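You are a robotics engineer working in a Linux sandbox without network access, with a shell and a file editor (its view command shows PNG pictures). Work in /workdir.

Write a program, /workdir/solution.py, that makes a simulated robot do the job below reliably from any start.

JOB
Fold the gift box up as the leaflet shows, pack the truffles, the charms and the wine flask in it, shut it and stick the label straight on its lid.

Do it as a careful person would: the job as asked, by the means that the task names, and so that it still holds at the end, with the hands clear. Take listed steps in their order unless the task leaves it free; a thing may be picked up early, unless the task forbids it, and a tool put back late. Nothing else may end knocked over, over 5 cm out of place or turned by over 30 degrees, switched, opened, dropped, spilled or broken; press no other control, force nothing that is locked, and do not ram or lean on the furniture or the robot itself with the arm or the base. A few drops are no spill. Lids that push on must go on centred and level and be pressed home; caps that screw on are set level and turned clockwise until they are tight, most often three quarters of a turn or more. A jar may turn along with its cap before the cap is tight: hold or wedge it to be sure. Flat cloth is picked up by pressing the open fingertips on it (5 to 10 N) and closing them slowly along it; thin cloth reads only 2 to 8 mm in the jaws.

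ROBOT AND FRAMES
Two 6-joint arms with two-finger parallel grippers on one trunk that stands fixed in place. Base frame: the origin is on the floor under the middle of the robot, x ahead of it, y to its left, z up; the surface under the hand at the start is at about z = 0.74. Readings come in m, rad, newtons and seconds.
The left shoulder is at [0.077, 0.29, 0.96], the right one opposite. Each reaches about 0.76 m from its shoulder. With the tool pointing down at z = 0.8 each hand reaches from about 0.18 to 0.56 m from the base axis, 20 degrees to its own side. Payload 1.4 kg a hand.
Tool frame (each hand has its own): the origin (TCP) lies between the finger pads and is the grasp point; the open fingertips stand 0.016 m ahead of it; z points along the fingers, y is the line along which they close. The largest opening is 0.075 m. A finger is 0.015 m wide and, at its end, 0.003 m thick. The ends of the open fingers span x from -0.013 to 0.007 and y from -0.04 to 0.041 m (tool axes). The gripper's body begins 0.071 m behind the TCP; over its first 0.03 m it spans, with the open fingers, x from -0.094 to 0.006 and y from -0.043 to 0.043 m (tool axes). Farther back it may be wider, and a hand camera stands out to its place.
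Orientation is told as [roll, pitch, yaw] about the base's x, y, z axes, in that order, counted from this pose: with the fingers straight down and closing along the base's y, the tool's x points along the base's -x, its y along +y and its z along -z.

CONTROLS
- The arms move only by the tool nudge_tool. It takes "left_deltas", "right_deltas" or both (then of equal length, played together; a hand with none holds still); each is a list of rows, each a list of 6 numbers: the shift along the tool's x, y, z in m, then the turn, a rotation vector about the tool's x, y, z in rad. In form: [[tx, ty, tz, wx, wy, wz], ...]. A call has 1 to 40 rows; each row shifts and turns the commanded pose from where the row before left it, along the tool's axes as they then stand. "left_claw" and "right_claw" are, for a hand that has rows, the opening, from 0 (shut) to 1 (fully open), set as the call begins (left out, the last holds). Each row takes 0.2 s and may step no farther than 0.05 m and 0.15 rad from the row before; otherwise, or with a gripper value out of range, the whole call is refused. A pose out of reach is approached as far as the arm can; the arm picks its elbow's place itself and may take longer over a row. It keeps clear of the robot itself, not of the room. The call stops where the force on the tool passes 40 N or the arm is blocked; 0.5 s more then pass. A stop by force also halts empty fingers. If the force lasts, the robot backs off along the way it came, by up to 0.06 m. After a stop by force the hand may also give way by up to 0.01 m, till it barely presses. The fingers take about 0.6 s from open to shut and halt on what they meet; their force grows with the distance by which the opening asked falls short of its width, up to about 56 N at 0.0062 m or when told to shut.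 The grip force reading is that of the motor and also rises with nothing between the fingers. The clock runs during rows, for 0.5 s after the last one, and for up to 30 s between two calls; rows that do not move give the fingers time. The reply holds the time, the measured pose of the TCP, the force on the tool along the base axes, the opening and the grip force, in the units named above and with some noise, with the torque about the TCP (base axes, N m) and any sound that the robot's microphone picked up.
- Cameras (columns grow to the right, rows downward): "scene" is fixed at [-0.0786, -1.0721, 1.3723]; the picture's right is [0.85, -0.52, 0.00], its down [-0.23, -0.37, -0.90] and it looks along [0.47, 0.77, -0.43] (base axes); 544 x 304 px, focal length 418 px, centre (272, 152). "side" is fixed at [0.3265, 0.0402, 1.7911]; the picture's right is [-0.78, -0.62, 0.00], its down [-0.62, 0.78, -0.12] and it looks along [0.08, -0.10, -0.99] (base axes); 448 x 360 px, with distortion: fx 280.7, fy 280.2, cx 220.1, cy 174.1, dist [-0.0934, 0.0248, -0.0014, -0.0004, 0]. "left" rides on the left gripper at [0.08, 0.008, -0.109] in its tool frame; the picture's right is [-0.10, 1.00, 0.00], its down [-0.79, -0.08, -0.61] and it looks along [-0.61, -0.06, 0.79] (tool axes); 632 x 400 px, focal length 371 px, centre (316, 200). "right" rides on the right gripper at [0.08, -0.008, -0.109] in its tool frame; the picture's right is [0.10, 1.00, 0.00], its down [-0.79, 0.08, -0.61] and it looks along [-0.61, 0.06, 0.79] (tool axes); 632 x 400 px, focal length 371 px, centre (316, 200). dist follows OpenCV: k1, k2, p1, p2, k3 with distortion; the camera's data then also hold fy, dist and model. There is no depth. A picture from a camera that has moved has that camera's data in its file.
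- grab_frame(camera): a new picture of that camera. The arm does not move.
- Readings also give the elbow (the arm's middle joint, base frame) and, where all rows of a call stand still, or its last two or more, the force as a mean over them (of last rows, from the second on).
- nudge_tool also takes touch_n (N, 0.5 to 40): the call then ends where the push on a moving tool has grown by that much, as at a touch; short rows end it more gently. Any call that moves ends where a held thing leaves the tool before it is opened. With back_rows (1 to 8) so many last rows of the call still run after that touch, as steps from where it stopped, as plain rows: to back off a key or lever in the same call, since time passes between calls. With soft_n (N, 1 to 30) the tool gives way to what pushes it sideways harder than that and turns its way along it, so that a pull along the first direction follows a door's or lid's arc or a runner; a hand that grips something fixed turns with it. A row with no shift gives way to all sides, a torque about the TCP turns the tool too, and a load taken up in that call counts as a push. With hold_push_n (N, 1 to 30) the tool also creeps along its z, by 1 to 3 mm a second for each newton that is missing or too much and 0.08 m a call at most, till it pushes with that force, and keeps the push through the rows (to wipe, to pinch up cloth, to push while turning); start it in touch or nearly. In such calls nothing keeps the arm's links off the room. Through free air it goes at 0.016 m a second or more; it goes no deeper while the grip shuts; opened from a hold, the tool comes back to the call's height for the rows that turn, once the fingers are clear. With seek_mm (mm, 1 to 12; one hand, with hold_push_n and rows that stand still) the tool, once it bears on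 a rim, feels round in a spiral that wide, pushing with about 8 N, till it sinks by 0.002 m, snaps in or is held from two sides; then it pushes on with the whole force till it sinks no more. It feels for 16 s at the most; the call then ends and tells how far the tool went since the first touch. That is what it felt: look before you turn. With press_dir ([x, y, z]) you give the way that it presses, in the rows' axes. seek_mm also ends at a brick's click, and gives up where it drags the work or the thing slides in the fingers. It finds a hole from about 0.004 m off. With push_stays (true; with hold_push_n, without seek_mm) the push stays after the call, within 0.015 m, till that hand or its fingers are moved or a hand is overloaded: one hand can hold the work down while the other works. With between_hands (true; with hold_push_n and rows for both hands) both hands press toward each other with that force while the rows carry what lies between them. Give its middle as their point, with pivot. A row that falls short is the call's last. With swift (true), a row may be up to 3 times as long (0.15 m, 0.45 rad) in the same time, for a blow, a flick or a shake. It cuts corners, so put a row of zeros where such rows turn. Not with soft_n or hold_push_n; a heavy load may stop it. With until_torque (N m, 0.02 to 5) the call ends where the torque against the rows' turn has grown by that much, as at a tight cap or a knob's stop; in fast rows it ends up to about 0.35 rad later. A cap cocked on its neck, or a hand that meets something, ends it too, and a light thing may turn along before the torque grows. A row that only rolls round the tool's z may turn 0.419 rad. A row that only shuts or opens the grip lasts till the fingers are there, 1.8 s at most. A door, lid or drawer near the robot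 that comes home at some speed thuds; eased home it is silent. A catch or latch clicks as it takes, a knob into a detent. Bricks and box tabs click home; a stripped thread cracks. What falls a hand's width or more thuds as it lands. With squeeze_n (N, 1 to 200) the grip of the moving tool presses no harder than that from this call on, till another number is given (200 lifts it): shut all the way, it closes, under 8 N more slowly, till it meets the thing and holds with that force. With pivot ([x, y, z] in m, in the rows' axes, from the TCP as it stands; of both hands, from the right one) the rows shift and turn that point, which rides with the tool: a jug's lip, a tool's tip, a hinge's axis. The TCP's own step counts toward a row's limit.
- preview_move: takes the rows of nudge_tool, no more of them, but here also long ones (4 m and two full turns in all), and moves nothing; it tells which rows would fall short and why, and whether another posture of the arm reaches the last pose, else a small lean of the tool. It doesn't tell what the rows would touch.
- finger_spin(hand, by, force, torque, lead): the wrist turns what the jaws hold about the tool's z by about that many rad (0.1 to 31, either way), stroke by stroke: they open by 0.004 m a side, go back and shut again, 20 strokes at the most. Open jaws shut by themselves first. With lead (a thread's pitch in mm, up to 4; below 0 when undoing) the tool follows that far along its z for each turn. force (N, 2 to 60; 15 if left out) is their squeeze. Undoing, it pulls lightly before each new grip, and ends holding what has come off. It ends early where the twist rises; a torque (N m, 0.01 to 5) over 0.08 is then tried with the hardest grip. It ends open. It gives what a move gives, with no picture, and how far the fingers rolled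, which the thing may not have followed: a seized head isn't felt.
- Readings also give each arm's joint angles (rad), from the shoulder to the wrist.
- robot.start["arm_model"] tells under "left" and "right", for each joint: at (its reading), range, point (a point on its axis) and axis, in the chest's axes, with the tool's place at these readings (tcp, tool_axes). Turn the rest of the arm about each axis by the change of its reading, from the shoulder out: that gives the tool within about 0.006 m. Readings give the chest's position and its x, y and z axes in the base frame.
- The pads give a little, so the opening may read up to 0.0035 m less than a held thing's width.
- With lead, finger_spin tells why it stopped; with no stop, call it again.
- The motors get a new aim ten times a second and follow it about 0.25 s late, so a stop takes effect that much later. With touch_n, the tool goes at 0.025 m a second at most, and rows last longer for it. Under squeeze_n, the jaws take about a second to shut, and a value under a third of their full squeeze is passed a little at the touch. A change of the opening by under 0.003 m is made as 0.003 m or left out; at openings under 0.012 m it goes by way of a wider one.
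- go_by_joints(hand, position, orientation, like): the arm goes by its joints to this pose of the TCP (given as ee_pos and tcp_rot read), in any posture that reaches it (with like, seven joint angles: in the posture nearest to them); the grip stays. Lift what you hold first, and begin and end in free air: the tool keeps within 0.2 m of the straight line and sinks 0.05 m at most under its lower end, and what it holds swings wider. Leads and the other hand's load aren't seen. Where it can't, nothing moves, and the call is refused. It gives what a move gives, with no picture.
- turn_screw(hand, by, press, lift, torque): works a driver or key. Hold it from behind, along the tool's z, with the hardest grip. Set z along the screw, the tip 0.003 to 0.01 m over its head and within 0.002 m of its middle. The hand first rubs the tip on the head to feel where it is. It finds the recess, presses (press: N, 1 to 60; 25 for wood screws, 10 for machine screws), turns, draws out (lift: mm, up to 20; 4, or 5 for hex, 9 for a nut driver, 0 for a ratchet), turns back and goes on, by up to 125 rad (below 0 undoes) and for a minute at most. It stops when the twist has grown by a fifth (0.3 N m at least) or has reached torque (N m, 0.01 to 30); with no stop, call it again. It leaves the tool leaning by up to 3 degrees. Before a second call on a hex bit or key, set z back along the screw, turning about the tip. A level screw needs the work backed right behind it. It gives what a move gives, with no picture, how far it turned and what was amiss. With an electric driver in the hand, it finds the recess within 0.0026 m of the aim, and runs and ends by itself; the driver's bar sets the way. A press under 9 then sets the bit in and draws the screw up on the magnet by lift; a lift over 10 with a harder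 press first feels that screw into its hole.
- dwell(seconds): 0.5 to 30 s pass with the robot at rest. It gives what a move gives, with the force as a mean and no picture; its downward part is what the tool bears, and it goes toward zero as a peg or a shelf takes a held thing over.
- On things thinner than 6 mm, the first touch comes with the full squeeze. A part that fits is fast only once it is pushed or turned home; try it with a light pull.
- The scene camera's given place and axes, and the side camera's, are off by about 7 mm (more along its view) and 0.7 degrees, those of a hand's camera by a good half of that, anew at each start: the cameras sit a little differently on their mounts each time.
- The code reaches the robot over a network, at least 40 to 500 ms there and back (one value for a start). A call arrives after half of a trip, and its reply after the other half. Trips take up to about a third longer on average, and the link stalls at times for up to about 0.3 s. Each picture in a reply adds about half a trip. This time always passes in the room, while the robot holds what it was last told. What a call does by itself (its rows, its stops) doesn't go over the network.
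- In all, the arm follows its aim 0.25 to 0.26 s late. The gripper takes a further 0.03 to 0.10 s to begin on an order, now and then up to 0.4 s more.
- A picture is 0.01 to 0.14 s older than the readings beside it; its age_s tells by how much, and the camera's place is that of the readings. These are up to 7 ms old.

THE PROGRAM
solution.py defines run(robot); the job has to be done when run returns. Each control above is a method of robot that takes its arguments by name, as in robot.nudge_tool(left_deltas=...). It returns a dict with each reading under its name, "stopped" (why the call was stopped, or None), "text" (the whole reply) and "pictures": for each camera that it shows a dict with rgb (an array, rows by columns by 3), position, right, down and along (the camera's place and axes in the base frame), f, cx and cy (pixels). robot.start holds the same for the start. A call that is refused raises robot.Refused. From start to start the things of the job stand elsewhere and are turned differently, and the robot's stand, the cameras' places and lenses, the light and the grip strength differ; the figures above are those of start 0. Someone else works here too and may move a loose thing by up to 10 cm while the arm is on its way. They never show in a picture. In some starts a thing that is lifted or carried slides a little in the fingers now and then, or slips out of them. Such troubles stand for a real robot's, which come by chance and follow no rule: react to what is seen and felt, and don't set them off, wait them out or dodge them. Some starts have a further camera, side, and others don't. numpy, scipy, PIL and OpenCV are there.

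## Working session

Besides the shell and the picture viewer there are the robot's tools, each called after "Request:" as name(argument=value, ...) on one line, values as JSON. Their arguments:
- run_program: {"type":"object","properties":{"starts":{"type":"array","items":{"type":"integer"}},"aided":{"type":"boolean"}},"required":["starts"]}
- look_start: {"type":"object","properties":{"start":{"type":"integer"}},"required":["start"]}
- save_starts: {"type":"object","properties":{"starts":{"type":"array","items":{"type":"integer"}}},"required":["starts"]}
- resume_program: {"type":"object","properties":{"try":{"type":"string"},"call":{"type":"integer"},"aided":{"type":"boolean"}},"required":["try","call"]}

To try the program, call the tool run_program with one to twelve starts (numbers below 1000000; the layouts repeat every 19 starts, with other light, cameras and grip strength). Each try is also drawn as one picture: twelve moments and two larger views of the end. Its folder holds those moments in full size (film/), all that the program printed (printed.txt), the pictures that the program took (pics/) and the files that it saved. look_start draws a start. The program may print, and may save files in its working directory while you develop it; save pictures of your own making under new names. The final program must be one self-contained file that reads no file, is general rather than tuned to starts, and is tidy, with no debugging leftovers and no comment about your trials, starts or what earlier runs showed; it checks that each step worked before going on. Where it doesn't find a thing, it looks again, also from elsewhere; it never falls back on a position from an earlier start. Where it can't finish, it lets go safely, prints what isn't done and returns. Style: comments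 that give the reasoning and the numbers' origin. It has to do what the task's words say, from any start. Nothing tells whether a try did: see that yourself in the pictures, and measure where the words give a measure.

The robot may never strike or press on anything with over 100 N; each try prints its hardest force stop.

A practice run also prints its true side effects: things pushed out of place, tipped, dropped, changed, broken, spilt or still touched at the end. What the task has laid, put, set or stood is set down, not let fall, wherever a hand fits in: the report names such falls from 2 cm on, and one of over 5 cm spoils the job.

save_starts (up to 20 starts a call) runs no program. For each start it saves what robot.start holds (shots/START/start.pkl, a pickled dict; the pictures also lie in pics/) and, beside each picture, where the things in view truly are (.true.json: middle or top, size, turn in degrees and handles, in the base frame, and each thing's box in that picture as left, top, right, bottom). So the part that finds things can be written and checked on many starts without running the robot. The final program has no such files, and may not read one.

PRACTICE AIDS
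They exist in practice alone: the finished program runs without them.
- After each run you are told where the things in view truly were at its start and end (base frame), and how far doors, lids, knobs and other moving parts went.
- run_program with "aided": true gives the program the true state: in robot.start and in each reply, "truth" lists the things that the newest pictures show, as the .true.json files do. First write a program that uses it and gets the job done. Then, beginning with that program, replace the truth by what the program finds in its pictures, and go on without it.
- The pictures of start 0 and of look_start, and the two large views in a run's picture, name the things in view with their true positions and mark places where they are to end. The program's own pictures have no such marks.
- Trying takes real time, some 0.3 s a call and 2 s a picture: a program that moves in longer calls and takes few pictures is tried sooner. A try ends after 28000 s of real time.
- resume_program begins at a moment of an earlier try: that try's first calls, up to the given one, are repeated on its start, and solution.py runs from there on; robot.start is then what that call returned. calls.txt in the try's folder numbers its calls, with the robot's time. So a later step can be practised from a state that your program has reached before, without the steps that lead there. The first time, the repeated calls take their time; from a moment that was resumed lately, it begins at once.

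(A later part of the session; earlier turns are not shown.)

```bash
cd /workdir; cat src/e_fold.py
```

```text
# ---------------------------------------------------------------- folding floor and walls

# The creases are stiff, and spring back by half of their turn or by some 60 degrees,
# whichever is less. So each is bent well past its place, with the box held against it.

def on_panel(name, angles, X, Y, gap=0.0):
    """A point of the flat blank, `gap` outside the folded panel, and the panel's inward normal."""
    T = panel_poses(angles)[name]
    return apply(T, (X, Y, -gap)), T[:3, 2]


def front_grip(s, out=30, Y=62, z=35, tilt=0):
    """The jaws on the front wall; the wrist leans `out` to leave room for the other arm."""
    R = expm([0, np.radians(tilt), 0]) @ attitude(-90 * s, 0, out * s)
    return Way(R, (-56.5 + z * sind(tilt), Y * s, z * cosd(tilt)), step=15)


def wall_grip(s, out=0):
    """The jaws deep on a rolled side wall; the wrist leans away from the upright lid."""
    return Way(attitude(0, -13, out * s), (-25, 90 * s, 10), step=15)


def lid_grip(back):
    """The right jaws on the lid's far corner, from the side; they can't lean back with it."""
    T = panel_poses({"back": back, "lid": 2})["lid"]
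    R = expm([0, np.radians(min(88 - back, 8)), 0]) @ attitude(90, 0, -52)
    return Way(R, apply(T, (222, -62, 1.3)), step=15)


LOOSE = {"back": 9, "lid": 4}           # how far they stray, till the side walls hold them


class Folder(Worker):
    """Folds the blank into an open box."""

    def attempt(self, what, side, step, *arguments, tries=3):
        """Runs a step, which checks its own result, till it has worked.

        In between, the hand on `side` looks where the box has got to, unless that is None.
        """
        holding = set(self.holds)
        for k in range(tries):
            self.retries = k
            try:
                return step(*arguments)
            except Trouble as trouble:
                why = trouble
            for s in NAME:
                if s in holding and s in self.holds:
                    self.hold(s, 8)
                else:
                    self.withdraw(s)
            if side:
                self.look(side, LOOSE)
        raise Trouble("%s: %s" % (what, why))

    def check(self, side, crease, expected, least, creases=None, spot=NEAR):
        """Looks whether a crease has stayed bent."""
        self.box.angles[crease] = expected
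        views = self.look(side, {crease: 7, **(creases or {})}, spot)
        self.box.measure(views, crease, np.arange(-100, 31, 5))
        if self.box.angles[crease] < least:
            raise Trouble("the crease has not stayed bent")

    # ------------------------------------------------------------ holding the box

    def take(self, side, way, approach, opening, push):
        def grip():
            self.go(side, approach + [way], opening)
            self.go(side, [way.but(rest=3)], 0)
            if not self.pinches(side):
                raise Trouble("the jaws have missed it")

        self.attempt("taking hold of the box", side, grip)
        self.holds[side] = self.box.frame, way
        self.hold(side, push)

    def hold(self, side, push):
        """Presses the held box on the table, where friction keeps it in place."""
        self.go(side, [self.holds[side][1].but(force=(0, 0, -push), rest=1)])

    def take_front(self, side, way, push):
        self.take(side, way, [way.but((-5, 15 * side, 35), 65, step=40), way.but(back=50)], 28, push)

    def take_wall(self, side, push, above=0):
        way = wall_grip(side).but((0, 0, above))
        self.take(side, way, [way.but(back=85, step=40, rest=2)], 34, push)

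    def let_go(self, side):
        way = self.holds[side][1]
        self.hold(side, 0)
        back = (95 - way.p[2]) / -way.R[2, 2] if way.p[2] < 95 else 90
        self.go(side, [way.but(rest=2), way.but(back=back)], 27)
        del self.holds[side]

    def carry(self, side, preferred, work, push):
        """Slides the held box to a place that suits `work`, near `preferred` = (x, y, yaw)."""
        place, (frame, way) = self.find_place(preferred, work), self.holds[side]
        beside = (0, -150 * side, 0)
        if np.linalg.norm(apply(place, beside) - apply(self.box.frame, beside)) > 30:
            self.park(-side)
        for ahead in (0, 10, 20):       # the shelf may bar the hand sooner than was thought
            self.box.frame, last = pose(None, (ahead, 0, 0)) @ place, self.box.frame
            frame = self.box.frame @ inv(last) @ frame
            self.holds[side] = frame, way
            with contextlib.suppress(Trouble):
                return self.go(side, [way.but((0, 0, 2)), way.but(force=(0, 0, -push), rest=2)])
        raise Trouble("the box can't be moved to where it is needed")

    # ------------------------------------------------------------ the front and back walls

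    def make_room(self, s):
        """Pushes the blank away from the robot, if the shelf bars hand s from its front edge.

        Gives whether it had to.
        """

        def barred(frame, spare):
            # The hand's hulls are 16 mm too generous on this side.
            way = Way(attitude(-90 * s, -17), (-134, 48 * s, 0), (0, -20 * s, 16))
            return self.arm[s].shortfall([way], frame, 0, 40) > 16 - spare

        start, yaw = self.box.frame, yaw_of(self.box.frame)
        if not barred(start, 3):
            return False
        # Askew, the blank is shorter from front to back.
        for turned, spare in itertools.product(yaw - s * np.arange(0, 30, 3), (15, 8)):
            goals = [planar(start[0, 3] + dx, start[1, 3], turned) for dx in range(0, 160, 4)]
            goal = next((goal for goal in goals if not barred(goal, spare)), start)
            if apply(goal, self.box.outline["tuck"])[:, 0].max() < self.room[1]:
                break
        # A fingertip in each of two opposite corners between ear and flap steers it fully.

        def corner(h, gap, z, squeeze=0.0, step=40):
            inward = np.array([h * s, -h, 0])
            R = attitude(-90 * h - yaw, lean) if h == s else attitude(-90 * h, 4)
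            return Way(R, (-61.5 * h * s, 147 * h, z) - gap * inward,
                       force=squeeze * inward - (0, 0, 2.5 * (z == 0)), step=step)

        # The nearer hand turns its flat side to the shelf, and leans off it.
        for lean in (4, 8, 12, 16):
            if self.arm[s].reaches([corner(s, 14, 0)], start):
                break
        self.both({h: [corner(h, 14, 110), corner(h, 14, 20)] for h in NAME}, {h: 0 for h in NAME})
        for h in NAME:
            self.touch(h, corner(h, 0, 0).R, corner(h, 14, 0).p[:2], force=7)
        paths = {h: [corner(h, 14, 0).within(start), corner(h, 0, 0, 3, 5).within(start)] for h in NAME}
        for t in np.linspace(0, 1, 7)[1:]:
            frame = planar(*((1 - t) * start + t * goal)[:2, 3], (1 - t) * yaw + t * yaw_of(goal))
            for h in NAME:
                paths[h].append(corner(h, 0, 0, 3, 8).within(frame))
        self.both(paths, frame=BASE)
        self.box.frame = goal
        self.both({h: [corner(h, 0, 0, 3).but(rest=3), corner(h, 6, 1, step=5),
                       corner(h, 10, 15, step=7), corner(h, 14, 110)] for h in NAME})
        return True

    def lift_front(self):
        """Raises the front wall off the table and takes it in the jaws; gives that hand.

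        Nothing fits under the flat card. So one hand pins the floor while a fingertip of the
        other bears on the wall's cut edge and lifts it by friction, till it slips off near
        30 degrees. The wall then stays high enough for the fingertip to get under it.
        """
        for k in range(3):
            s = LEFT if yaw_of(self.box.frame) < 0 else RIGHT
            self.park(-s)
            self.look(s, {"front": 5}, (-60, 150, 110, -90))
            if k:       # the last push fell short, so the leaflet may be in the way
                self.room[1] = apply(self.box.frame, self.box.outline["tuck"])[:, 0].max()
            if not self.make_room(s):
                break
        lean, pad, Y = attitude(50 * s, 11, -37 * s), (0, -20 * s, 16), 48 * s

        def pin(push, against=0.0):
            return Way(lean, (-3, 12 * s, 1.5), lowest(lean), (-against, 0, -push))

        def beside(tilt, X, z, force=(0, 0, 0), step=40):
            return Way(attitude(-90 * s, -tilt), (X, Y, z), pad, force, step)

        def lifting(angle, tilt, push, up=0.0, under=0.0):
            X = -56.5 - 71 * cosd(angle) + under * np.tan(np.radians(tilt))
            return beside(tilt, X, 71 * sind(angle) - under, (push, 0, up))

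        self.both({-s: [pin(0).but((3, -82 * s, 120)), pin(0).but((0, 0, 18))],
                   s: [beside(4, -136, 100).but((0, 40 * s, 0)), beside(4, -136, 20)]}, {-s: 0, s: 40})
        self.touch(-s, lean, pin(0).p[:2], 1.5, lowest(lean))
        self.bear(-s, pin(21))
        self.touch(s, attitude(-90 * s, -4), (-135, Y), 0, pad, 7)
        self.go(s, [beside(4, -135, 0, (0, 0, -4)), beside(4, -125, 0, (3, 0, -4), 4).but(rest=1)])
        # The crease takes up to 4.5 N at the edge, and the friction there is 0.5: hence 9 N.
        self.both({s: [beside(4, -127.5, 0, (push, 0, -3)) for push in (4.5, 6, 7.5, 9)],
                   -s: [pin(21, against) for against in (2.3, 3.5, 4.7, 5.9)]})
        self.go(s, [lifting(angle, 4 + angle / 3, 9, min(angle / 4, 2)) for angle in range(3, 28, 3)])
        # The hand comes down well clear of the edge, and more upright, for the shelf is close behind.
        self.both({s: [lifting(27, 15, 4), lifting(24, 15, 0, 0, -3), beside(12, -138, 25, step=10),
                       beside(12, -138, 4, step=7)], -s: [pin(17, 3), pin(17)]})
        self.touch(s, attitude(-90 * s, -12), (-137, Y), 0, pad, 6)
        self.go(s, [beside(12, -137, 2), beside(17, -130, 2, step=4)])
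        self.both({s: [lifting(4, 17, push, 0, 4) for push in (1, 3, 5, 6)],
                   -s: [pin(17, against) for against in (1, 2, 3, 4)]})
        self.go(s, [lifting(angle, 17, 6, 2, 4) for angle in (8, 12, 17, 22, 27)])
        self.both({s: [lifting(angle, 18, push, 1, under) for angle, push, under in
                       ((33, 5.5, 4), (40, 5, 5), (47, 4, 8), (54, 3.5, 13), (62, 3, 22))],
                   -s: [pin(17, against) for against in (4, 3, 3, 2, 2)]})
        way = front_grip(s, tilt=-18)
        self.both({s: [way.but(step=8, rest=1)], -s: [pin(12)]}, {s: 20})
        self.go(s, [way.but(rest=3)], 0)
        self.go(-s, [pin(0), pin(0).but((13, -82 * s, 100))])
        if not self.pinches(s):
            raise Trouble("the jaws have missed it")
        # The wall's edge may have caught on the finger, short of the intended grip.
        caught = apply(inv(self.box.frame) @ self.arm[s].true(), TIP) - way.p
        self.holds[s] = self.box.frame @ pose(None, caught * (caught[2] > 3)), way
        self.hold(s, 0)
        self.check(-s, "front", 72, 50)
        return s, caught[2] > 3

    def flip(self):
        """Creases the back wall, which is too stiff to lift by friction with the lid on it.

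        The left hand pins it, and the right swings the floor up and over it by the front wall.
        """
        lean = attitude(-90, 20, 40)
        pin = Way(lean, (112, 82, 1.5), lowest(lean))
        aside = [pin.but((38, 58, 70)), Way(attitude(-45, -10, 20), (130, 270, 190), pin.point)]

        def swung(angle, inward=0.0, onward=0.0, high=0.0, tilt=8):
            radial = np.array([-cosd(angle), 0, sind(angle)])
            force = onward * np.array([sind(angle), 0, cosd(angle)]) - inward * radial
            way = front_grip(RIGHT, tilt=min(angle / 3 - 5, tilt))
            return way.but((113, 0, high) + 113 * radial, force=force, step=12)

        self.go(LEFT, [pin.but((5, 48, 90)), pin.but((0, 0, 14))], 0)
        self.touch(LEFT, lean, pin.p[:2], 1.5, pin.point)
        self.bear(LEFT, pin.but(force=(0, 0, -19)))
        # The two creases take 5 N at the front wall. The inward force keeps the hinge on the table,
        # but it would jam the floor short of upright.
        self.go(RIGHT, [swung(angle, np.interp(angle, (0, 50, 80), (0, 7, 4)), min(3 + angle / 16, 7.5))
                        for angle in range(6, 97, 6)])
        for onward in (7.5, 10, 12.5, 15):
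            self.go(RIGHT, [swung(98, 4, onward).but(rest=3)])
            past = apply(inv(self.frame(RIGHT)) @ self.arm[RIGHT].true(), TIP)[0] - swung(90).p[0]
            if past > 15:
                break
        # From here on the floor presses the crease on the table, and the pin is in its way.
        over = [swung(angle, 12 - (angle - 110) / 6, 6 - (angle - 110) / 30)
                for angle in np.linspace(max(105, 90 + past / 2), 143, 8)]
        self.go(RIGHT, over[:1])
        self.go(LEFT, aside)
        self.go(RIGHT, over[1:])
        self.wait(5)
        # Left to itself, the hinge would now slide along behind the hand. So the lid is pinned
        # while the floor is drawn back past upright.
        self.go(RIGHT, [swung(130, high=3), swung(112, high=6, tilt=0), swung(95, high=6, tilt=-8)])
        pin = pin.but((55, -7, 0))
        self.go(LEFT, [pin.but((15, 70, 70)), pin.but((0, 0, 14), step=20),
                       pin.but(force=(0, 0, -14), step=4, rest=1)])
        self.go(RIGHT, [swung(angle, 0, -4.5, 5, -4).but(rest=3 * (angle == 68))
                        for angle in (86, 77, 68)])
        self.both({LEFT: [pin.but((0, 0, 4)), pin.but((15, 70, 70)), aside[1]],
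                   RIGHT: [swung(64, high=1, tilt=0)]})
        self.go(RIGHT, [swung(angle) for angle in range(50, -1, -10)])
        self.hold(RIGHT, 10)
        self.box.angles["lid"] = 3
        self.check(LEFT, "back", 62, 45, LOOSE)

    def overfold_front(self, top):
        """Bends the front wall right over, to `top` degrees.

        Twisting it, the right hand soon meets the back wall. So it opens wide, and the left goes
        on with a finger laid across the wall's edge: pressed straight down, the box stays put.
        """

        def across(angle, push=0.0, above=0.0, step=5):
            edge = on_panel("front", {"front": angle}, -127.5, 80, 0)[0]
            return Way(attitude(-90, -52), edge + (0, 0, above), (0, -5.5, 2), (0, 0, -push), step)

        twist = [front_grip(RIGHT, 30 + tilt / 6, tilt=tilt).but(force=(0, 0, -6))
                 for tilt in (0, 12, 24, 34)]
        self.go(RIGHT, twist)
        self.go(LEFT, [across(124, 0, 60, 40).but((0, 70, 0)), across(124, 0, 35, 25),
                       across(124, 0, 8, 12), across(124, 6)], 0)
        self.both({RIGHT: [twist[-1].but(force=(0, 0, 0), rest=3)], LEFT: [across(127, 8)]},
                  {RIGHT: OPENING})
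        with contextlib.suppress(Trouble):      # the trunk may bar the wrist from the last bit
            self.go(LEFT, [across(134, 8), across(141, 9), across(top, 11).but(rest=2)])
        self.wait(3)
        self.go(LEFT, [across(138, 6), across(124, 4)])
        self.go(RIGHT, [twist[-1].but(rest=4)], 0)
        self.go(LEFT, [across(124, 0, 8), across(124, 0, 35, 15),
                       across(124, 0, 60, 30).but((0, 70, 0))])
        self.go(RIGHT, twist[::-1])

    def set_front(self):
        """Creases the front wall so that it stays upright by itself."""
        grip, ears = front_grip(RIGHT), [("front ear", s) for s in NAME]
        for top in (148, 152, 156):
            self.overfold_front(top)
            self.go(RIGHT, [grip.but(rest=3)], 36)
            # The side flaps have bent the ears back a little.
            self.box.angles.update(dict.fromkeys(ears, -7), front=84)
            self.look(LEFT, {**LOOSE, "front": 6, **dict.fromkeys(ears, 6)})
            rest, self.box.angles["front"] = self.box.angles["front"], 90
            self.go(RIGHT, [grip.but(rest=3)], 0)
            self.hold(RIGHT, 8)
            if rest > 81:
                return
        raise Trouble("the front wall springs back too far")

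    def take_lid(self):
        """The right hand changes over to the lid, and so holds the back wall upright.

        If that leant back, its ear's corner would keep the side wall from closing.
        """
        self.take_front(LEFT, front_grip(LEFT, 28, 54, 46, -2), 8)     # high, over the folded ear
        self.let_go(RIGHT)
        self.look(RIGHT, LOOSE)
        leaning = lid_grip(self.box.angles["back"] + self.box.angles["lid"] / 2)
        approach = [leaning.but((-60, 0, 0), 95, step=40), leaning.but(back=90, step=30), leaning]
        self.take(RIGHT, lid_grip(86), approach, 70, 9)
        self.let_go(LEFT)
        self.box.angles.update(back=86, lid=2, front=88)
        self.look(LEFT, {"back": 4, "lid": 4, "front": 3, ("outer", LEFT): 4})
        frame, way = self.holds[RIGHT]
        # The grip is 165 mm above the hinge, so some 2.5 mm make a degree.
        self.holds[RIGHT] = frame, way.but((2.5 * np.clip(self.box.angles["back"] - 86, -5, 5), 0, 0))
        self.hold(RIGHT, 10)

    # ------------------------------------------------------------ the ears

    def fold_back_ear(self, s, top):
        """Pushes the ear round from behind."""
        ear, rest = ("back ear", s), self.box.angles["back"]
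        lever = 38 - 4 * self.retries       # the finger may have slipped off its end

        def at(wall, angle, yaw, lean_x, lean_y, push=0.0, gap=4):
            angles = {"back": wall if s == LEFT else min(wall, rest + 4), ear: angle}
            p, normal = on_panel(ear, angles, 83, (90 + lever) * s, gap)
            R = attitude(yaw * s, lean_x, lean_y * s)
            return Way(R, p, force=push * 38 / lever * normal, step=5)

        # The hand lies low, so that its body passes under the lid's wing.
        behind = at(rest, 0, 10, 0, 55, gap=17)
        self.go(s, [behind.but((-10, 80 * s, 70), step=40), behind.but((0, 30 * s, 16), step=20),
                    behind], 0)
        # Till the left side wall holds it, the push draws the back wall up as well.
        self.go(s, [at(rest + 10, 0, 10, 0, 56, 1), at(90, 0, 12, -3, 57, 2),
                    at(90, 30, 25, -12, 54, 3), at(90, 60, 42, -21, 47, 2), at(90, 90, 55, -26, 40, 2),
                    at(88, 115, 60, -28, 38, 2), at(84, top, 60, -29, 37, 2)])
        self.wait(3)
        clear = at(90, 85, 55, -26, 40, gap=12)
        self.go(s, [at(88, 110, 60, -28, 38), clear, clear.but((-10, 70 * s, 70), step=20)])
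        self.check(s, ear, top - 62, 55, LOOSE)

    def fold_front_ear(self, s):
        ear = "front ear", s
        if s == LEFT:       # with the wall past 92 degrees, the ear's corner would jam on the side flap
            tilt = -3 - 3 * self.retries
            self.holds[RIGHT] = self.holds[RIGHT][0], front_grip(RIGHT, tilt=tilt)
            self.hold(RIGHT, 8)
            self.box.angles["front"] = 90 + tilt

        def at(angle, yaw, lean_x, lean_y, push=0.0, gap=4):
            angles = {"front": min(self.box.angles["front"] + 3, 90), ear: angle}
            p, normal = on_panel(ear, angles, -98.5, 126 * s, gap)
            return Way(attitude(yaw * s, lean_x, lean_y * s), p, force=push * normal, step=5)

        before = at(-20, -70, -10, 25, gap=15)      # the side flap may have bent it back that far
        self.go(s, [before.but((0, 50 * s, 90), step=40), before.but(step=15)], 0)
        self.go(s, [at(0, -70, -10, 25, 2), at(22, -65, -12, 25, 3), at(45, -60, -14, 25, 3),
                    at(68, -55, -12, 27, 2), at(90, -50, -10, 30, 2), at(115, -50, -8, 33, 2),
                    at(144, -50, -8, 38, 2)])
        self.wait(3)
        clear = at(85, -50, -10, 30, gap=12)
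        self.go(s, [at(110, -50, -8, 33), clear, clear.but((0, 50 * s, 80), step=20)])
        self.check(s, ear, 80, 55, LOOSE)

    # ------------------------------------------------------------ the side walls

    def raise_flap(self, s):
        """The holding hand tips the box, so that the other can fork the flap and crease it."""
        grip = self.holds[-s][1]
        lift = (1, 0, 16) if s == LEFT else (0, 0, 1)

        def fork(Y, z, lean=48, force=(0, 0, 0), step=12):
            return Way(attitude(0, 0, lean * s), (-15, Y * s, z), (0, 32.5 * s, 16), force, step)

        def at(angle, radius, lean, push=0.0):
            return fork(93.4 + radius * cosd(angle) + 1.5 * sind(angle),
                        1.5 + radius * sind(angle) - 1.5 * cosd(angle), lean,
                        (0, -s * push * sind(angle), push * cosd(angle)))

        self.both({-s: [grip.but(lift).within(about((0, -93 * s, 0), (4.8 * s, 0, 0)))],
                   s: [fork(255, 90, step=40)]}, {s: 65})
        self.go(s, [fork(254, 12, step=25), fork(220, 11, step=8)])
        self.both({-s: [grip.but((0, 0, 2)), grip.but(force=(0, 0, -10))],
                   s: [at(7, 125, 48), at(12, 122, 48, 0.5)]})
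        # The fork moves in toward the crease: pushed at its end, the flap would bend at the next one.
        self.go(s, [at(20, 112, 48, 1), at(30, 102, 48, 2), at(45, 97, 45, 2), at(60, 95, 38, 2),
                    at(78, 95, 30, 2)])
        self.wait(3)
        self.go(s, [at(55, 97, 40), at(35, 105, 48), at(25, 135, 48), at(22, 165, 48), at(45, 200, 40)])
        self.box.angles.update({("top", s): 4, ("inner", s): 3})
        self.check(s, ("outer", s), 26, 14, {**LOOSE, ("top", s): 7}, FAR)

    def roll_wall(self, s):
        """Stands the outer wall up, and turns the inner wall over it into the box."""
        angles = self.box.angles
        end = on_panel(("inner", s), angles, 0, 240 * s)[0]
        under = min(22, np.degrees(np.arctan2(end[2], abs(end[1]) - 93.4)) - 8)

        def stick(angle, radius, lean, push=0.0):
            normal = np.array([0, -s * sind(angle), cosd(angle)])
            p = (-36, s * (93.4 + radius * cosd(angle)), 1.5 + radius * sind(angle))
            return Way(attitude(0, -10, lean * s), p - 5 * normal, force=push * normal, step=12)

        def over(angle, radius, lean, push=3.0):
            normal = np.array([0, -s * sind(angle), cosd(angle)])
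            p = (-34, s * (90 + radius * cosd(angle)), 72 + radius * sind(angle))
            return Way(attitude(0, -11, lean * s), p - 3 * normal, (0, -39 * s, 16), push * normal, 10)

        # The shut fingers go under the flap's free end, and raise it like a stick.
        self.go(s, [stick(45, 200, 40).but(step=40), stick(under - 2, 170, 40),
                    stick(under, 128, 40)], 0)
        self.go(s, [stick(45, 126, 40, 1), stick(60, 124, 36, 1.5), stick(75, 122, 28, 1.5),
                    stick(90, 120, 22, 2), over(100, 50, 20, 0).but((0, 2 * s, 0))])
        # Opened, the inner finger goes on with the flap while the outer one stays outside the box.
        self.go(s, [over(100, 50, 20, 0).but(rest=2)], OPENING)
        self.go(s, [over(110, 45, 20), over(130, 42, 18), over(150, 42, 15), over(170, 42, 12),
                    over(190, 48, 8), over(210, 54, 4)])

    def pinch_wall(self, s):
        """Presses the two layers together, which also grips the ears between them."""
        grip = wall_grip(s).but((0, 0, 28))
        for width, out in ((55, 5), (40, 3), (25, 1)):      # leaning out, it clears the other arm
            self.go(s, [wall_grip(s, out).but((0, s * (5 - width / 2), 28), rest=1)], width)
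        self.go(s, [grip.but((0, -2 * s, 0), rest=3)], 0)
        self.holds[s] = self.box.frame, grip
        for name in ("outer", "top", "inner", "front ear", "back ear"):
            self.box.angles[name, s] = 90
        self.hold(s, 6)

    def lock_wall(self, s):
        """Slides down the pinched wall, which draws the tabs into the floor till they click."""
        (frame, high), grip, clicks = self.holds[s], wall_grip(s), self.clicks
        z = high.p[2]
        for k in range(3):
            if k or self.arm[s].width > 10.5:   # two layers and an ear read 9 mm
                # The tabs have stuck on the floor short of their slots. A low pinch shifts them.
                with contextlib.suppress(Trouble):      # the other wrist may bar the last bit
                    self.go(s, [wall_grip(s, 3).but((0, -3 * s, z - 10), rest=2),
                                wall_grip(s, 4).but((0, -7 * s, 0), step=8)], 36)
                self.go(s, [wall_grip(s, 1).but((0, -2 * s, 0), rest=5)], 0, squeeze_n=200)
                self.go(s, [grip.but(rest=2), high.but(step=10)], 20)
            # The pads slide under twice their squeeze. Aimed just past them, the hand pushes
            # with 30 N at most.
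            squeeze, z = 16, high.p[2]
            self.go(s, [high.but(rest=4)], 0, squeeze_n=squeeze)
            while self.clicks == clicks and z > 16 and squeeze > 6:
                with contextlib.suppress(Trouble):      # a stop by force: the pads have stuck
                    lower = grip.but((0, 0, z - 14), force=(0, 0, -20), step=3, rest=2)
                    self.go(s, [lower], 0, squeeze_n=squeeze)
                before, z = z, apply(inv(frame) @ self.arm[s].true(), TIP)[2]
                squeeze -= 2 if z > before - 1.5 else 0
            self.go(s, [grip.but((0, 0, z - 10))])
            if self.clicks > clicks:
                break
        else:
            raise Trouble("the %s wall's tabs don't click home" % NAME[s])
        self.go(s, [grip.but((0, 0, z - 10), rest=2), grip.but(step=10)], 22, squeeze_n=200)
        self.go(s, [grip.but(rest=3)], 0)
        self.holds[s] = frame, grip

    def seat_wall(self, s):
        """Presses the wall's top down on the ears, which sets the front and back walls square."""
        # Laid across it, the finger bears on the top's inner edge.
        across = Way(attitude(-15 * s, 0, 50 * s), (-36, 85 * s, 75), (0, 5.5 * s, 2), step=4)
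        self.go(s, [across.but((-10, 10 * s, 35), step=30), across.but((0, 0, 6), step=12)], 0)
        self.go(s, [across.but((0, 0, -3), force=(0, 0, -18), rest=3)])
        self.go(s, [across.but((0, 0, 6)), across.but((-10, 10 * s, 35), step=15)])

    # ------------------------------------------------------------ in the leaflet's order

    def raise_walls(self):
        s, caught = self.attempt("raising the front wall", None, self.lift_front, tries=4)

        def work(job):
            job.holds[s] = job.holds[s][0], front_grip(s)
            job.hold(s, 6)
            job.box.angles["front"] = 90
            job.look(-s, {"front": 3})
            # The right hand is to hold the wall, and exactly.
            for taker in [RIGHT] if s == LEFT else [LEFT, RIGHT] if caught else []:
                job.take_front(taker, front_grip(taker), 6)
                job.let_go(-taker)
                job.look(-taker, {"front": 3})
            job.attempt("raising the back wall", LEFT, job.flip)
            job.set_front()

        self.holds[s] = self.holds[s][0], front_grip(s, tilt=-4)
        self.carry(s, (333, -20, 0), work, 0)
        work(self)

    def fold_left_ears(self):
        def work(job):
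            job.look(LEFT, LOOSE)
            job.attempt("folding an ear", LEFT, job.fold_back_ear, LEFT, 138)
            job.attempt("folding an ear", LEFT, job.fold_front_ear, LEFT)
            job.attempt("raising the left wall", LEFT, job.raise_flap, LEFT)

        self.carry(RIGHT, (330, -10, 0), work, 8)
        work(self)

    def fold_left_side(self):
        def work(job):
            job.look(LEFT, LOOSE)
            job.take_lid()
            job.roll_wall(LEFT)
            job.pinch_wall(LEFT)
            job.lock_wall(LEFT)
            job.let_go(RIGHT)
            job.box.angles.update(back=84, front=87, lid=0)

        self.carry(RIGHT, (330, 0, 0), work, 8)
        work(self)

    def fold_right_side(self):
        def work(job):
            job.look(RIGHT, {"front": 3, "back": 3, "lid": 4})
            job.attempt("folding an ear", RIGHT, job.fold_back_ear, RIGHT, 146)
            job.attempt("folding an ear", RIGHT, job.fold_front_ear, RIGHT)
            job.attempt("raising the right wall", RIGHT, job.raise_flap, RIGHT)
            job.roll_wall(RIGHT)
            job.pinch_wall(RIGHT)
            job.lock_wall(RIGHT)
            for s in NAME:
                job.hold(-s, 8)
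                job.let_go(s)
                job.seat_wall(s)
                if s == LEFT:
                    job.take_wall(s, 8)
            job.box.angles.update(front=89, back=89, lid=0)

        self.carry(LEFT, (330, 50, 0), work, 8)
        work(self)
        self.park(RIGHT)
```

```bash
cd /workdir; cat src/d_worker.py; ls runs | tail -3; ls runs/151_start283
```

```text
# ---------------------------------------------------------------- eye and hand together

BASE = np.eye(4)
SETTLE = 8          # rows at rest: after a quick move the hand arrives a second after its readings
WALL_BEYOND_TRAY = 185      # the table ends 150 mm or more left of the tray's middle, short of a wall
# Places to look from, and the hand's yaw there. FAR takes in a whole side flap, and FACING
# shows a wing of the upright lid against the table.
NEAR, FAR, FACING = (-30, 150, 145, -90), (-40, 205, 165, -90), (-35, 150, 185, 0)


class Worker(Rig):
    """Keeps track of where things are, and moves the hands in the box's frame."""

    def __init__(self, robot):
        super().__init__(robot)
        self.box = Thing(PANELS, red_card, CARD, solid=False)
        self.tray = Thing.block((270, 150), grey, (0, 12))
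        self.feeder = Thing.block((120, 118), grey, (0, 75))
        self.scene = camera_pose(robot.start["pictures"]["scene"])
        self.screens = []               # hulls that hide parts of the box from the cameras
        self.room = [0.0, 1e3]          # x between which the table is free
        self.holds = {}                 # side: (the box frame that it keeps to, its waypoint)
        self.retries = 0                # how often the present step has failed
        for arm in self.arm.values():
            arm.mount = inv(arm.read) @ camera_pose(robot.start["pictures"][arm.name])

    # ------------------------------------------------------------ moving

    def frame(self, side):
        """A hand that holds the box must not follow each new estimate, or it would drag it."""
        return self.holds[side][0] if side in self.holds else self.box.frame

    def go(self, side, ways, opening=None, frame=None, **options):
        self.both({side: ways}, None if opening is None else {side: opening}, frame, **options)

    def both(self, paths, opening=None, frame=None, **options):
        paths = {s: [way.within(self.frame(s) if frame is None else frame) for way in path]
                 for s, path in paths.items()}
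        why = self.play(paths, opening, **options)
        if why:
            raise Trouble(why)

    def wait(self, seconds):
        self.call("dwell", seconds=seconds)

    def park(self, *sides):
        """Out of the other arm's way, over the tray or the feeder."""
        self.both({s: [Way(attitude(-25 * s, 0, 10 * s), (310, 320 * s, TABLE_Z + 170))]
                   for s in sides}, frame=BASE)

    def pinches(self, side):
        """Whether there is card between the shut jaws: one layer reads 2 mm, a rolled wall 9."""
        return 1 < self.arm[side].width < 14

    def withdraw(self, side):
        """Draws a hand back along its fingers and up, from wherever it has got to."""
        arm = self.arm[side]
        arm.rebase(arm.told)
        if self.pinches(side):
            self.play({side: [arm.way.but(rest=3)]}, {side: 28})
        self.holds.pop(side, None)
        if arm.way.p[2] < TABLE_Z + 160:
            way = arm.way.but(back=70, step=15)
            self.play({side: [way, way.but((0, 30 * side, max(0, TABLE_Z + 130 - way.p[2])))]})

    def leaning(self, side, ways, frame):
        """The first of the waypoints in reach, with the wrist leant toward the shoulder if need be."""
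        for lean, way in itertools.product((0, 5, 10, 15, 20, 27, 35), ways):
            toward = apply(inv(frame), self.arm[side].chain.points[0]) - way.p
            axis = np.cross((0, 0, 1), toward) / np.linalg.norm(toward[:2])
            leant = way.but(R=expm(np.radians(lean) * axis) @ way.R)
            if self.arm[side].reaches([leant], frame):
                return leant
        raise Trouble("a place is out of the %s arm's reach" % NAME[side])

    def touch(self, side, R, xy, height=0.0, point=TIP, force=10.0):
        """Presses on something of known height, and corrects the arm's height by it."""
        arm = self.arm[side]
        for _ in range(5):
            self.go(side, [Way(R, (*xy, height + 4), point, step=12),
                           Way(R, (*xy, height), point, (0, 0, -force), step=4, rest=2)])
            T = arm.true()
            low = apply(T, lowest(T[:3, :3], arm.width))[2] - TABLE_Z
            push = max(arm.felt[2], 0)
            arm.shift[2] += height - low - FLEX * push + (push < 4)
            if push >= 4:
                return
        raise Trouble("the fingers don't find the table")

    def bear(self, side, way):
        """Presses down hard, and eases off if it comes out harder still: at 40 N the arm is stopped."""
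        arm = self.arm[side]
        for _ in range(3):
            self.go(side, [way.but(rest=2)])
            excess = arm.felt[2] + way.force[2]
            if excess < 3:
                return
            arm.shift[2] -= (excess - 1) / 2        # upright, the arm gives 1 mm to some 2 N

    # ------------------------------------------------------------ looking

    def view(self, side, picture=None, doubt=None, screened=True):
        """A picture from a hand's camera, or with side None from the scene camera."""
        name = NAME.get(side, "scene")
        picture = picture or self.robot.grab_frame(camera=name)["pictures"][name]
        if side is None:
            view = View(picture, self.scene, self.box.frame[:3, 3], doubt or (1.5, 0.2))
            view.hide([SHELF], 3)
        else:
            arm = self.arm[side]
            T = pose(None, -arm.shift) @ arm.true()
            view = View(picture, T @ arm.mount, apply(T, TIP), doubt or (4.0, 0.7))
            view.hide([apply(T, hull) for hull in hand_hulls(arm.width)[:-2]], 6)
        others = [hull for s in NAME if s != side for hull in robot_hulls(self.arm[s])]
        view.hide(others + self.screens * screened, 2 if side is None else 8)
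        return view

    def settle(self, side, way, frame, opening=None):
        """Goes to a waypoint in free air, and comes to rest there for a picture."""
        self.go(side, [way.but(rest=SETTLE)], opening, frame)
        arm = self.arm[side]
        if np.linalg.norm(arm.read[:3, 3] - arm.told[:3, 3]) > 4:       # it has lost count
            arm.rebase(arm.read)

    def aim(self, side, R, target, distance, opening=OPENING):
        """Puts a point of the base frame into the upper half of a hand's picture, above the fingers."""
        point = apply(self.arm[side].mount, (0, -0.24 * distance, distance))
        ways = [Way(turn_z(turn) @ R, target, point) for turn in (0, 20, -20)]
        T = self.leaning(side, ways, BASE).pose()
        self.settle(side, Way(T[:3, :3], apply(T, TIP)), BASE, opening)

    def glance(self, side, screened=True):
        """A view that is trusted, so that what it shows is placed relative to the hand."""
        view, shift = self.view(side, doubt=(2.0, 0.2), screened=screened), self.arm[side].shift
        view.T, view.pivot = pose(None, shift) @ view.T, view.pivot + shift
        return view

    def adopt(self, side, view):
        """Takes over what a fit has found of the error in a hand's place."""
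        arm = self.arm[side]
        arm.correct(view.pivot - apply(arm.true(), TIP))

    def look(self, side, creases=None, spot=NEAR):
        """Finds the box anew with a hand's camera, from that hand's side, and the scene camera.

        `creases` = {name: how far its angle may be off}. Gives the two views.
        """
        for k in range(3):
            X, Y, Z, first = spot
            lean = max(0, 14 - (Y - 150) / 4)       # near the box the other arm needs room
            Y, Z = Y + 15 * k, Z + 30 * k           # each new look is from farther off
            ways = [Way(attitude(yaw * side, 0, lean * side), (X + ahead, side * Y, Z))
                    for yaw in np.linspace(first, -45, 4)[:3] for ahead in (0, 25, 50, 80)]
            self.settle(side, self.leaning(side, ways, self.box.frame), self.box.frame, OPENING)
            views, before = [self.view(side), self.view(None)], copy.copy(self.box)
            if self.match(views, creases or {}, k):
                self.adopt(side, views[0])
                return views
            self.box = before
        raise Trouble("the box isn't seen")

    def has_moved(self, views):
        """Whether the views show the box elsewhere than it stood."""
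        seen, reaches = copy.copy(self.box), (8, 6, 4, 3, 3)
        if seen.fit(views, (8, 3), reaches=reaches) < 0.6:      # it is far off, or the light is dim
            seen.search(views, 120, 18)
            seen.fit(views, (15, 4), reaches=reaches)
        return np.linalg.norm((seen.frame - self.box.frame)[:3, 3]) > 12

    def match(self, views, creases, lost):
        """Fits the box to the views: first coarsely by area, then finely by its edges."""
        if lost:
            self.box.search(views, 40 if self.holds else 120, 18)
        for crease, doubt in creases.items():
            if doubt >= 8:
                self.box.measure(views, crease, np.arange(-4 * doubt, 4 * doubt + 1, 4))
        # The scene camera's view may be dim and half hidden; a very good fit in the hand's will do.
        return self.box.fit(views, (8, 3), creases) > 0.7 or self.box.on_edge(views[:1]) > 0.83

    # ------------------------------------------------------------ finding the way about

    def calibrate(self):
        """Finds the blank, and from several views of it the errors of joints and cameras."""
        pictures = self.robot.start["pictures"]
        self.box.frame = planar(370, -40, 0)    # the middle of what both hands can reach
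        views = [self.view(s, pictures[NAME[s]], (12, 4)) for s in NAME]
        self.box.search(views + [self.view(None, pictures["scene"])], 190, 54, 12)
        self.park(LEFT, RIGHT)
        for k in range(3):
            scene = self.view(None, doubt=(10, 0.8))
            self.box.search([scene], 110, 30)
            self.box.fit([scene], (30, 10), reaches=(8, 6, 4, 3, 3))
            guess, sights = self.box.frame, []
            placed = [self.sight_blank(s, guess, sights) for s in NAME]
            enough = all(sum(sight[0] == s for sight in sights) >= 3 for s in NAME)
            # Failing the fingertips, a camera's given place has to do.
            if enough and (all(placed) or k == 2) and self.solve_errors(guess, sights) < 4:
                break
        else:
            raise Trouble("the views of the blank don't agree")
        scene = self.view(None, doubt=(12, 0.8))
        self.box.fit([scene], (0.5, 0.2), reaches=(10, 8, 6, 4, 3, 3))
        self.scene = scene.T

    def sight_blank(self, s, guess, sights):
        """Adds views from one hand: its readings and its camera's pose over the blank.

        Gives whether they also showed where the camera sits on the hand.
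        """
        arm, views = self.arm[s], []
        target = (np.clip(guess[0, 3], 330, 400), guess[1, 3] + 40 * s, TABLE_Z)
        for yaw, lean_x, lean_y, distance in ((-45, -15, 0, 320), (0, 0, 25, 300), (-45, 0, 40, 300),
                                              (-90, 0, 25, 270), (-90, -5, 0, 250)):
            self.aim(s, attitude(s * yaw, lean_x, s * lean_y), target, distance)
            view, blank = self.view(s, doubt=(30, 10)), copy.copy(self.box)
            views.append(view)
            for span in (70, 40, 40):
                blank.search([view], span, 12)
                if blank.fit([view], (0.01, 0.01), reaches=(45, 35, 25, 16, 10, 6, 4, 3, 3)) > 0.8:
                    # Beside the picture's own doubt, sag and play give 1.5 mm and 0.4 degrees.
                    doubt = blank.covariance[3:, 3:] + np.diag([1.5] * 3 + [0.4] * 3) ** 2
                    sights.append((s, arm.q, arm.read, inv(blank.frame) @ view.T,
                                   np.linalg.inv(np.linalg.cholesky(doubt))))
                    self.solve_errors(guess, sights)
                    break
        place = camera_place(views, arm.mount, arm.width)
        if place is not None:
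            arm.mount[:3, 3] = place
        self.park(s)
        return place is not None

    def solve_errors(self, guess, sights):
        """Sets the arms' errors and the blank's pose that explain the views best.

        Gives the worst miss, in standard deviations.
        """

        def misses(x):
            self.box.frame = pose(None, (*x[:2], 0)) @ guess @ pose(turn_z(x[2]))
            for arm, errors in zip(self.arm.values(), x[3:].reshape(2, 9)):
                arm.set_errors(errors[:6], errors[6:])
            rows = []
            for s, q, read, camera, weight in sights:
                T = self.arm[s].calibrated(q, read)
                seen = self.box.frame @ camera @ inv(self.arm[s].mount)
                turn = np.degrees(logm(T[:3, :3] @ seen[:3, :3].T))
                rows.append(weight @ np.r_[apply(T, TIP) - apply(seen, TIP), turn])
            return np.concatenate(rows)

        # The scene camera places the blank within 15 mm. The three joints of a wrist are off by
        # some degrees and the others hardly, yet at the start the tool is within a few mm.
        prior = np.array([15, 15, 1] + [0.5, 0.6, 0.5, 3, 2.5, 5, 3, 5, 2] * 2)
        x = least_squares(lambda x: np.r_[misses(x), x / prior], np.zeros(len(prior))).x
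        worst = np.abs(misses(x)).max()
        for arm in self.arm.values():
            arm.rebase(arm.told)
        return worst

    def find_beside(self, s, thing, R):
        """Finds the tray or the feeder, which stand some 100 mm off the blank's sides."""
        for x, beside in ((420, 350), (380, 430), (460, 280)):
            thing.frame = planar(x, self.box.frame[1, 3] + beside * s, 0)
            for span in (140, 40):
                self.aim(s, R, apply(thing.frame, (0, 0, thing.heights[1])), 380)
                thing.frame = planar(*thing.frame[:2, 3], 0)
                views = [self.view(s), self.view(None)]
                thing.search(views, span, 42)
                seen = copy.copy(thing)
                if seen.fit(views[:1], (15, 8)) > 0.6:
                    thing.frame = seen.frame
                    return self.park(s)
        raise Trouble("the tray or the label feeder isn't found")

    def survey(self):
        """Finds what the folding has to keep clear of."""
        self.find_beside(LEFT, self.tray, attitude(-90, 0, -15))       # leaning away from the wall
        self.find_beside(RIGHT, self.feeder, attitude(0))
        self.screens = self.feeder.hulls()
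        # The table reaches at least as near as the things on it. The leaflet stands at its back.
        x = np.vstack(self.box.hulls())[:, 0]
        self.room = [min(x.min(), np.vstack(self.tray.hulls() + self.screens)[:, 0].min()),
                     max(x.max() + 20, 665)]

    # ------------------------------------------------------------ choosing where to work

    def rehearse(self, work):
        """Plays `work` on a stand-in that only takes notes, in the box's frame.

        Gives each hand's waypoints, and points that the hands will sweep.
        """
        ways, widths, swept = {s: [] for s in NAME}, {s: 40 for s in NAME}, []

        def note(paths, opening=None, frame=None, **_):
            stand_in.clicks += 1
            widths.update(opening or {})
            for s, path in paths.items() if frame is None else ():
                swept.extend(apply(way.pose(), hand_points(widths[s])) for way in path)
                for way in path:
                    if not ways[s] or way.but(step=25).rows_from(ways[s][-1]) > 1:
                        ways[s].append(way)

        stand_in = copy.copy(self)
        stand_in.box, stand_in.holds, stand_in.both = copy.copy(self.box), dict(self.holds), note
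        stand_in.wait = stand_in.touch = stand_in.bear = stand_in.look = lambda *_, **__: []
        stand_in.pinches = lambda _: True
        work(stand_in)
        return ways, np.vstack(swept)

    def find_place(self, preferred, work):
        """The box frame nearest to `preferred` = (x, y, yaw) in which `work` can be done."""
        ways, swept = self.rehearse(work)
        outermost = swept[cv2.convexHull(swept[:, :2].astype(np.float32), returnPoints=False)[:, 0]]
        swept = np.unique(4 * np.round(swept[swept[:, 2] < 90] / 4), axis=0)
        card = np.vstack([apply(T, self.box.rim[name][:, 0])
                          for name, T in panel_poses(self.box.angles).items()])
        # The goods stand 25 mm high on the tray, and the label overhangs the feeder by 23.
        blocks = [(self.tray.frame, corners((-135, 135), (-75, 75), (-99, 12))),
                  (self.tray.frame, corners((-112, 112), (-55, 55), (-99, 25))),
                  (self.feeder.frame, corners((-83, 60), (-60, 60), (-99, 76)))]

        def cost(place):
            frame = planar(*place)
            short = [self.arm[s].shortfall(ways[s], frame, 6, 40) for s in NAME]
            short += [8 - clearance(apply(inv(T) @ frame, np.vstack([swept, card])), block)
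                      for T, block in blocks]
            short += [min(self.room[0], 270) - apply(frame, self.box.outline["floor"])[:, 0].min(),
                      apply(frame, card)[:, 0].max() - self.room[1],
                      apply(frame, outermost)[:, 1].max() - self.tray.frame[1, 3] - WALL_BEYOND_TRAY]
            return 10 * np.maximum(short, 0).sum() + np.linalg.norm((place - preferred) * (1, 0.4, 2.5))

        start = np.array([preferred[0] + 15, self.box.frame[1, 3], preferred[2]])
        simplex = start + np.vstack([(0, 0, 0), np.diag([25, 40, 8])])
        return planar(*minimize(cost, start, method="Nelder-Mead", options={
            "initial_simplex": simplex, "xatol": 2, "fatol": 4, "maxfev": 90}).x)
151_start280
151_start281
151_start283
c108.pkl
c112.pkl
c119.pkl
c126.pkl
c135.pkl
c144.pkl
c149.pkl
c166.pkl
c170.pkl
c175.pkl
c33.pkl
c37.pkl
c59.pkl
c73.pkl
c93.pkl
calls.txt
dbg.txt
film
film.png
pics
printed.txt
s1.pkl
s2.pkl
s3.pkl
solution.py
view001.pkl
view002.pkl
view003.pkl
view004.pkl
view005.pkl
view006.pkl
view007.pkl
view008.pkl
view009.pkl
view010.pkl
view011.pkl
view012.pkl
view013.pkl
view014.pkl
view015.pkl
view016.pkl
view017.pkl
view018.pkl
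view019.pkl
view020.pkl
view021.pkl
view022.pkl
view023.pkl
view024.pkl
view025.pkl
view026.pkl
view027.pkl
view028.pkl
view029.pkl
view030.pkl
view031.pkl
view032.pkl
view033.pkl
view034.pkl
view035.pkl
view036.pkl
view037.pkl
view038.pkl
view039.pkl
view040.pkl
view041.pkl
view042.pkl
view043.pkl
view044.pkl
view045.pkl
view046.pkl
view047.pkl
```

```bash
cd /workdir; cut -c1-220 runs/151_start283/dbg.txt | sed -n '1,400p' | awk '$1>=250' | head -90
```

```text
    settle off 2.7
SAVED s1 call 33 t=80
    look L v20 q0.99  e(-1.0 -2.8 y-0.1)  sh [ 0.7 -1.3  1.8]
    bear [ 0.5 -1.1 24.3] dz -4.5
    settle off 2.9
    look R v22 q0.93  e(-0.3 -3.1 y-0.4)  sh [ 0.7  1.3 -1.0]
    look R v24 q0.99  e(-0.3 -1.9 y-0.1)  sh [ 0.0  0.6 -0.3]
    settle off 3.0
    look L v26 q1.00  e(-0.5 -1.6 y-0.4)  sh [ 1.4  0.3 -0.5]
    bear [ 0.7  0.1 22.5] dz -5.2
    settle off 2.5
    look L v28 q0.98  e(-0.3 -1.7 y-0.1) L-5 sh [ 1.4 -0.2 -3.3]
    look L v30 q0.93  e(-0.2 -2.8 y-0.3) L-6 sh [ 1.6 -0.2 -2.8]
SAVED s2 call 108 t=242
    look L v32 q0.99  e(-0.1 -3.3 y-0.4) L-7 sh [ 1.4  0.6 -2.9]
    look L v34 q1.00  e(-0.4 -2.9 y-0.3) lbe+3 L-6 sh [-0.7  3.3 -0.8]
277 c112 fold_back_ear L  | B~67 F~91 L~5 lbe~73 lfe~-11 rfe~-7 box(324 -148 y2 t0)
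283 c119 fold_front_ear L TROUBLE a pose is out of reach | B~67 F=88 L~5 b=68 lbe=73 lfe=-11 rfe=-7 box(324 -148 y2 t0)
    look L v36 q0.99  e(-0.6 -3.1 y-0.3) lbe+3 L-6 sh [-1.9  2.9 -0.2]
    settle off 8.7
    look L v38 q0.96  e(-1.4 -3.1 y-0.0) lfe+5 lbe+3 L-5 sh [-0.6  3.1  0.0]
312 c126 fold_front_ear L | B~67 F~84 L~5 lbe~73 lfe~74 rfe~-7 box(327 -150 y0 t0)
    look L v40 q0.96  e(-1.1 -1.8 y0.4) lfe-6 lo-39 lbe-8 L-4 sh [-1.1  2.0 -2.4]
339 c135 raise_flap L | B~68 F~85 L~5 lbe~84 lfe~79 lo~78 rfe~-7 box(323 -151 y0 t0)
SAVED s3 call 144 t=339
348 c144 carry R   | B=68 F=85 lbe~84 lfe=78 lo~78 rfe=-7 box(334 -47 y-1 t0)
    look L v42 q0.93  e(-0.5 -1.8 y-0.7) lfe-4 lo+3 lbe-8 sh [-0.4  1.6  0.5]
    settle off 2.8
    look R v44 q0.98  e(1.0 -0.6 y0.1) lfe-6 F-3 lo+9 lbe+3 L-3 sh [-2.6 -2.2  0.7]
    look L v46 q0.99  e(-0.2 -1.6 y0.2) lbe+3 sh [1.9 2.3 0.3]
384 c149 take_lid  | B~85 F~86 L=4 b=87 lbe=74 lfe=75 lo=27 rfe~-7 box(336 -48 y-3 t0)
399 c166 roll_wall L | B~85 F=79 L=4 b=86 lbe=89 lfe=92 li=62 lo=89 lt=70 rfe~-7 box(336 -48 y-3 t0)
406 c170 pinch_wall L | B~85 F=80 L=4 b=86 lbe=90 lfe=90 li=113 lo=90 lt=66 rfe~-7 box(335 -48 y-3 t0)
454 c175 lock_wall L TROUBLE the left wall's tabs don't click home | B=88 F=82 lbe=90 lfe=90 li=114 lo=90 lt=66 rfe~-7 box(335 -46 y-3 t0)
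STOP folding the left side wall the left wall's tabs don't click home
```

```bash
cd /workdir; grep -n "set_front\|overfold\|flip\|carry\|lift_front" runs/151_start283/dbg.txt | cut -c1-200; echo; for s in 256 266 269 271 273 276 278 280 281 283; do echo -n "$s: "; grep -h "set_front\|roll_wall L\|pinch_wall L\|lock_wall L" runs/151_start$s/dbg.txt | grep -o "c[0-9]* [a-z_]* \|F[=~][0-9]*\|lt=[0-9]*" | tr '\n' ' '; echo; done; cat dev/j1.py | head -50
```

```text
10:125 c33 lift_front  | F~71 box(463 -119 y-9 t0)
11:138 c59 carry L   | F=83 box(347 -139 y8 t1)
18:209 c73 flip  | B~63 F~88 L~5 box(350 -139 y8 t0)
19:232 c93 overfold_front  | B~57 F=90 L~5 b=62 lfe=-11 rfe=-7 box(347 -134 y7 t2)
21:242 c93 set_front  | B=61 F=90 L~5 lfe=-11 rfe=-7 box(345 -134 y7 t0)
23:248 c108 carry R   | B=62 F=90 L~5 lfe=-11 rfe=-7 box(327 -146 y2 t0)
37:348 c144 carry R   | B=68 F=85 lbe~84 lfe=78 lo~78 rfe=-7 box(334 -47 y-1 t0)

256: c101 set_front  F=90 c167 roll_wall  F=85 lt=93 c171 pinch_wall  F=85 lt=68 c176 lock_wall  F=88 lt=82 
266: c92 set_front  F=90 c157 roll_wall  F=86 lt=98 c161 pinch_wall  F=86 lt=87 c166 lock_wall  F=88 lt=81 
269: c99 set_front  F=89 c165 roll_wall  F=86 lt=92 c169 pinch_wall  F=86 lt=69 c174 lock_wall  F=88 lt=83 
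271: c91 set_front  F=90 c157 roll_wall  F=83 lt=83 c161 pinch_wall  F=84 lt=69 c166 lock_wall  F=88 lt=82 
273: c106 set_front  F=90 c171 roll_wall  F=84 lt=89 c175 pinch_wall  F=84 lt=68 c180 lock_wall  F=88 lt=81 
276: c101 set_front  F=90 c167 roll_wall  F=84 lt=93 c171 pinch_wall  F=85 lt=69 c176 lock_wall  F=88 lt=81 
278: c101 set_front  F=90 c167 roll_wall  F=84 lt=89 c171 pinch_wall  F=84 lt=73 c176 lock_wall  F=88 lt=81 
280: c99 set_front  F=90 c163 roll_wall  F=85 lt=97 c167 pinch_wall  F=86 lt=82 c172 lock_wall  F=88 lt=83 
281: c101 set_front  F=90 c182 roll_wall  F=85 lt=92 c186 pinch_wall  F=85 lt=81 c191 lock_wall  F=88 lt=81 
283: c93 set_front  F=90 c166 roll_wall  F=79 lt=70 c170 pinch_wall  F=80 lt=66 c175 lock_wall  F=82 lt=66 

def run(robot):
    g=robot.g=Dev(robot);g.watch=();g.main()
```

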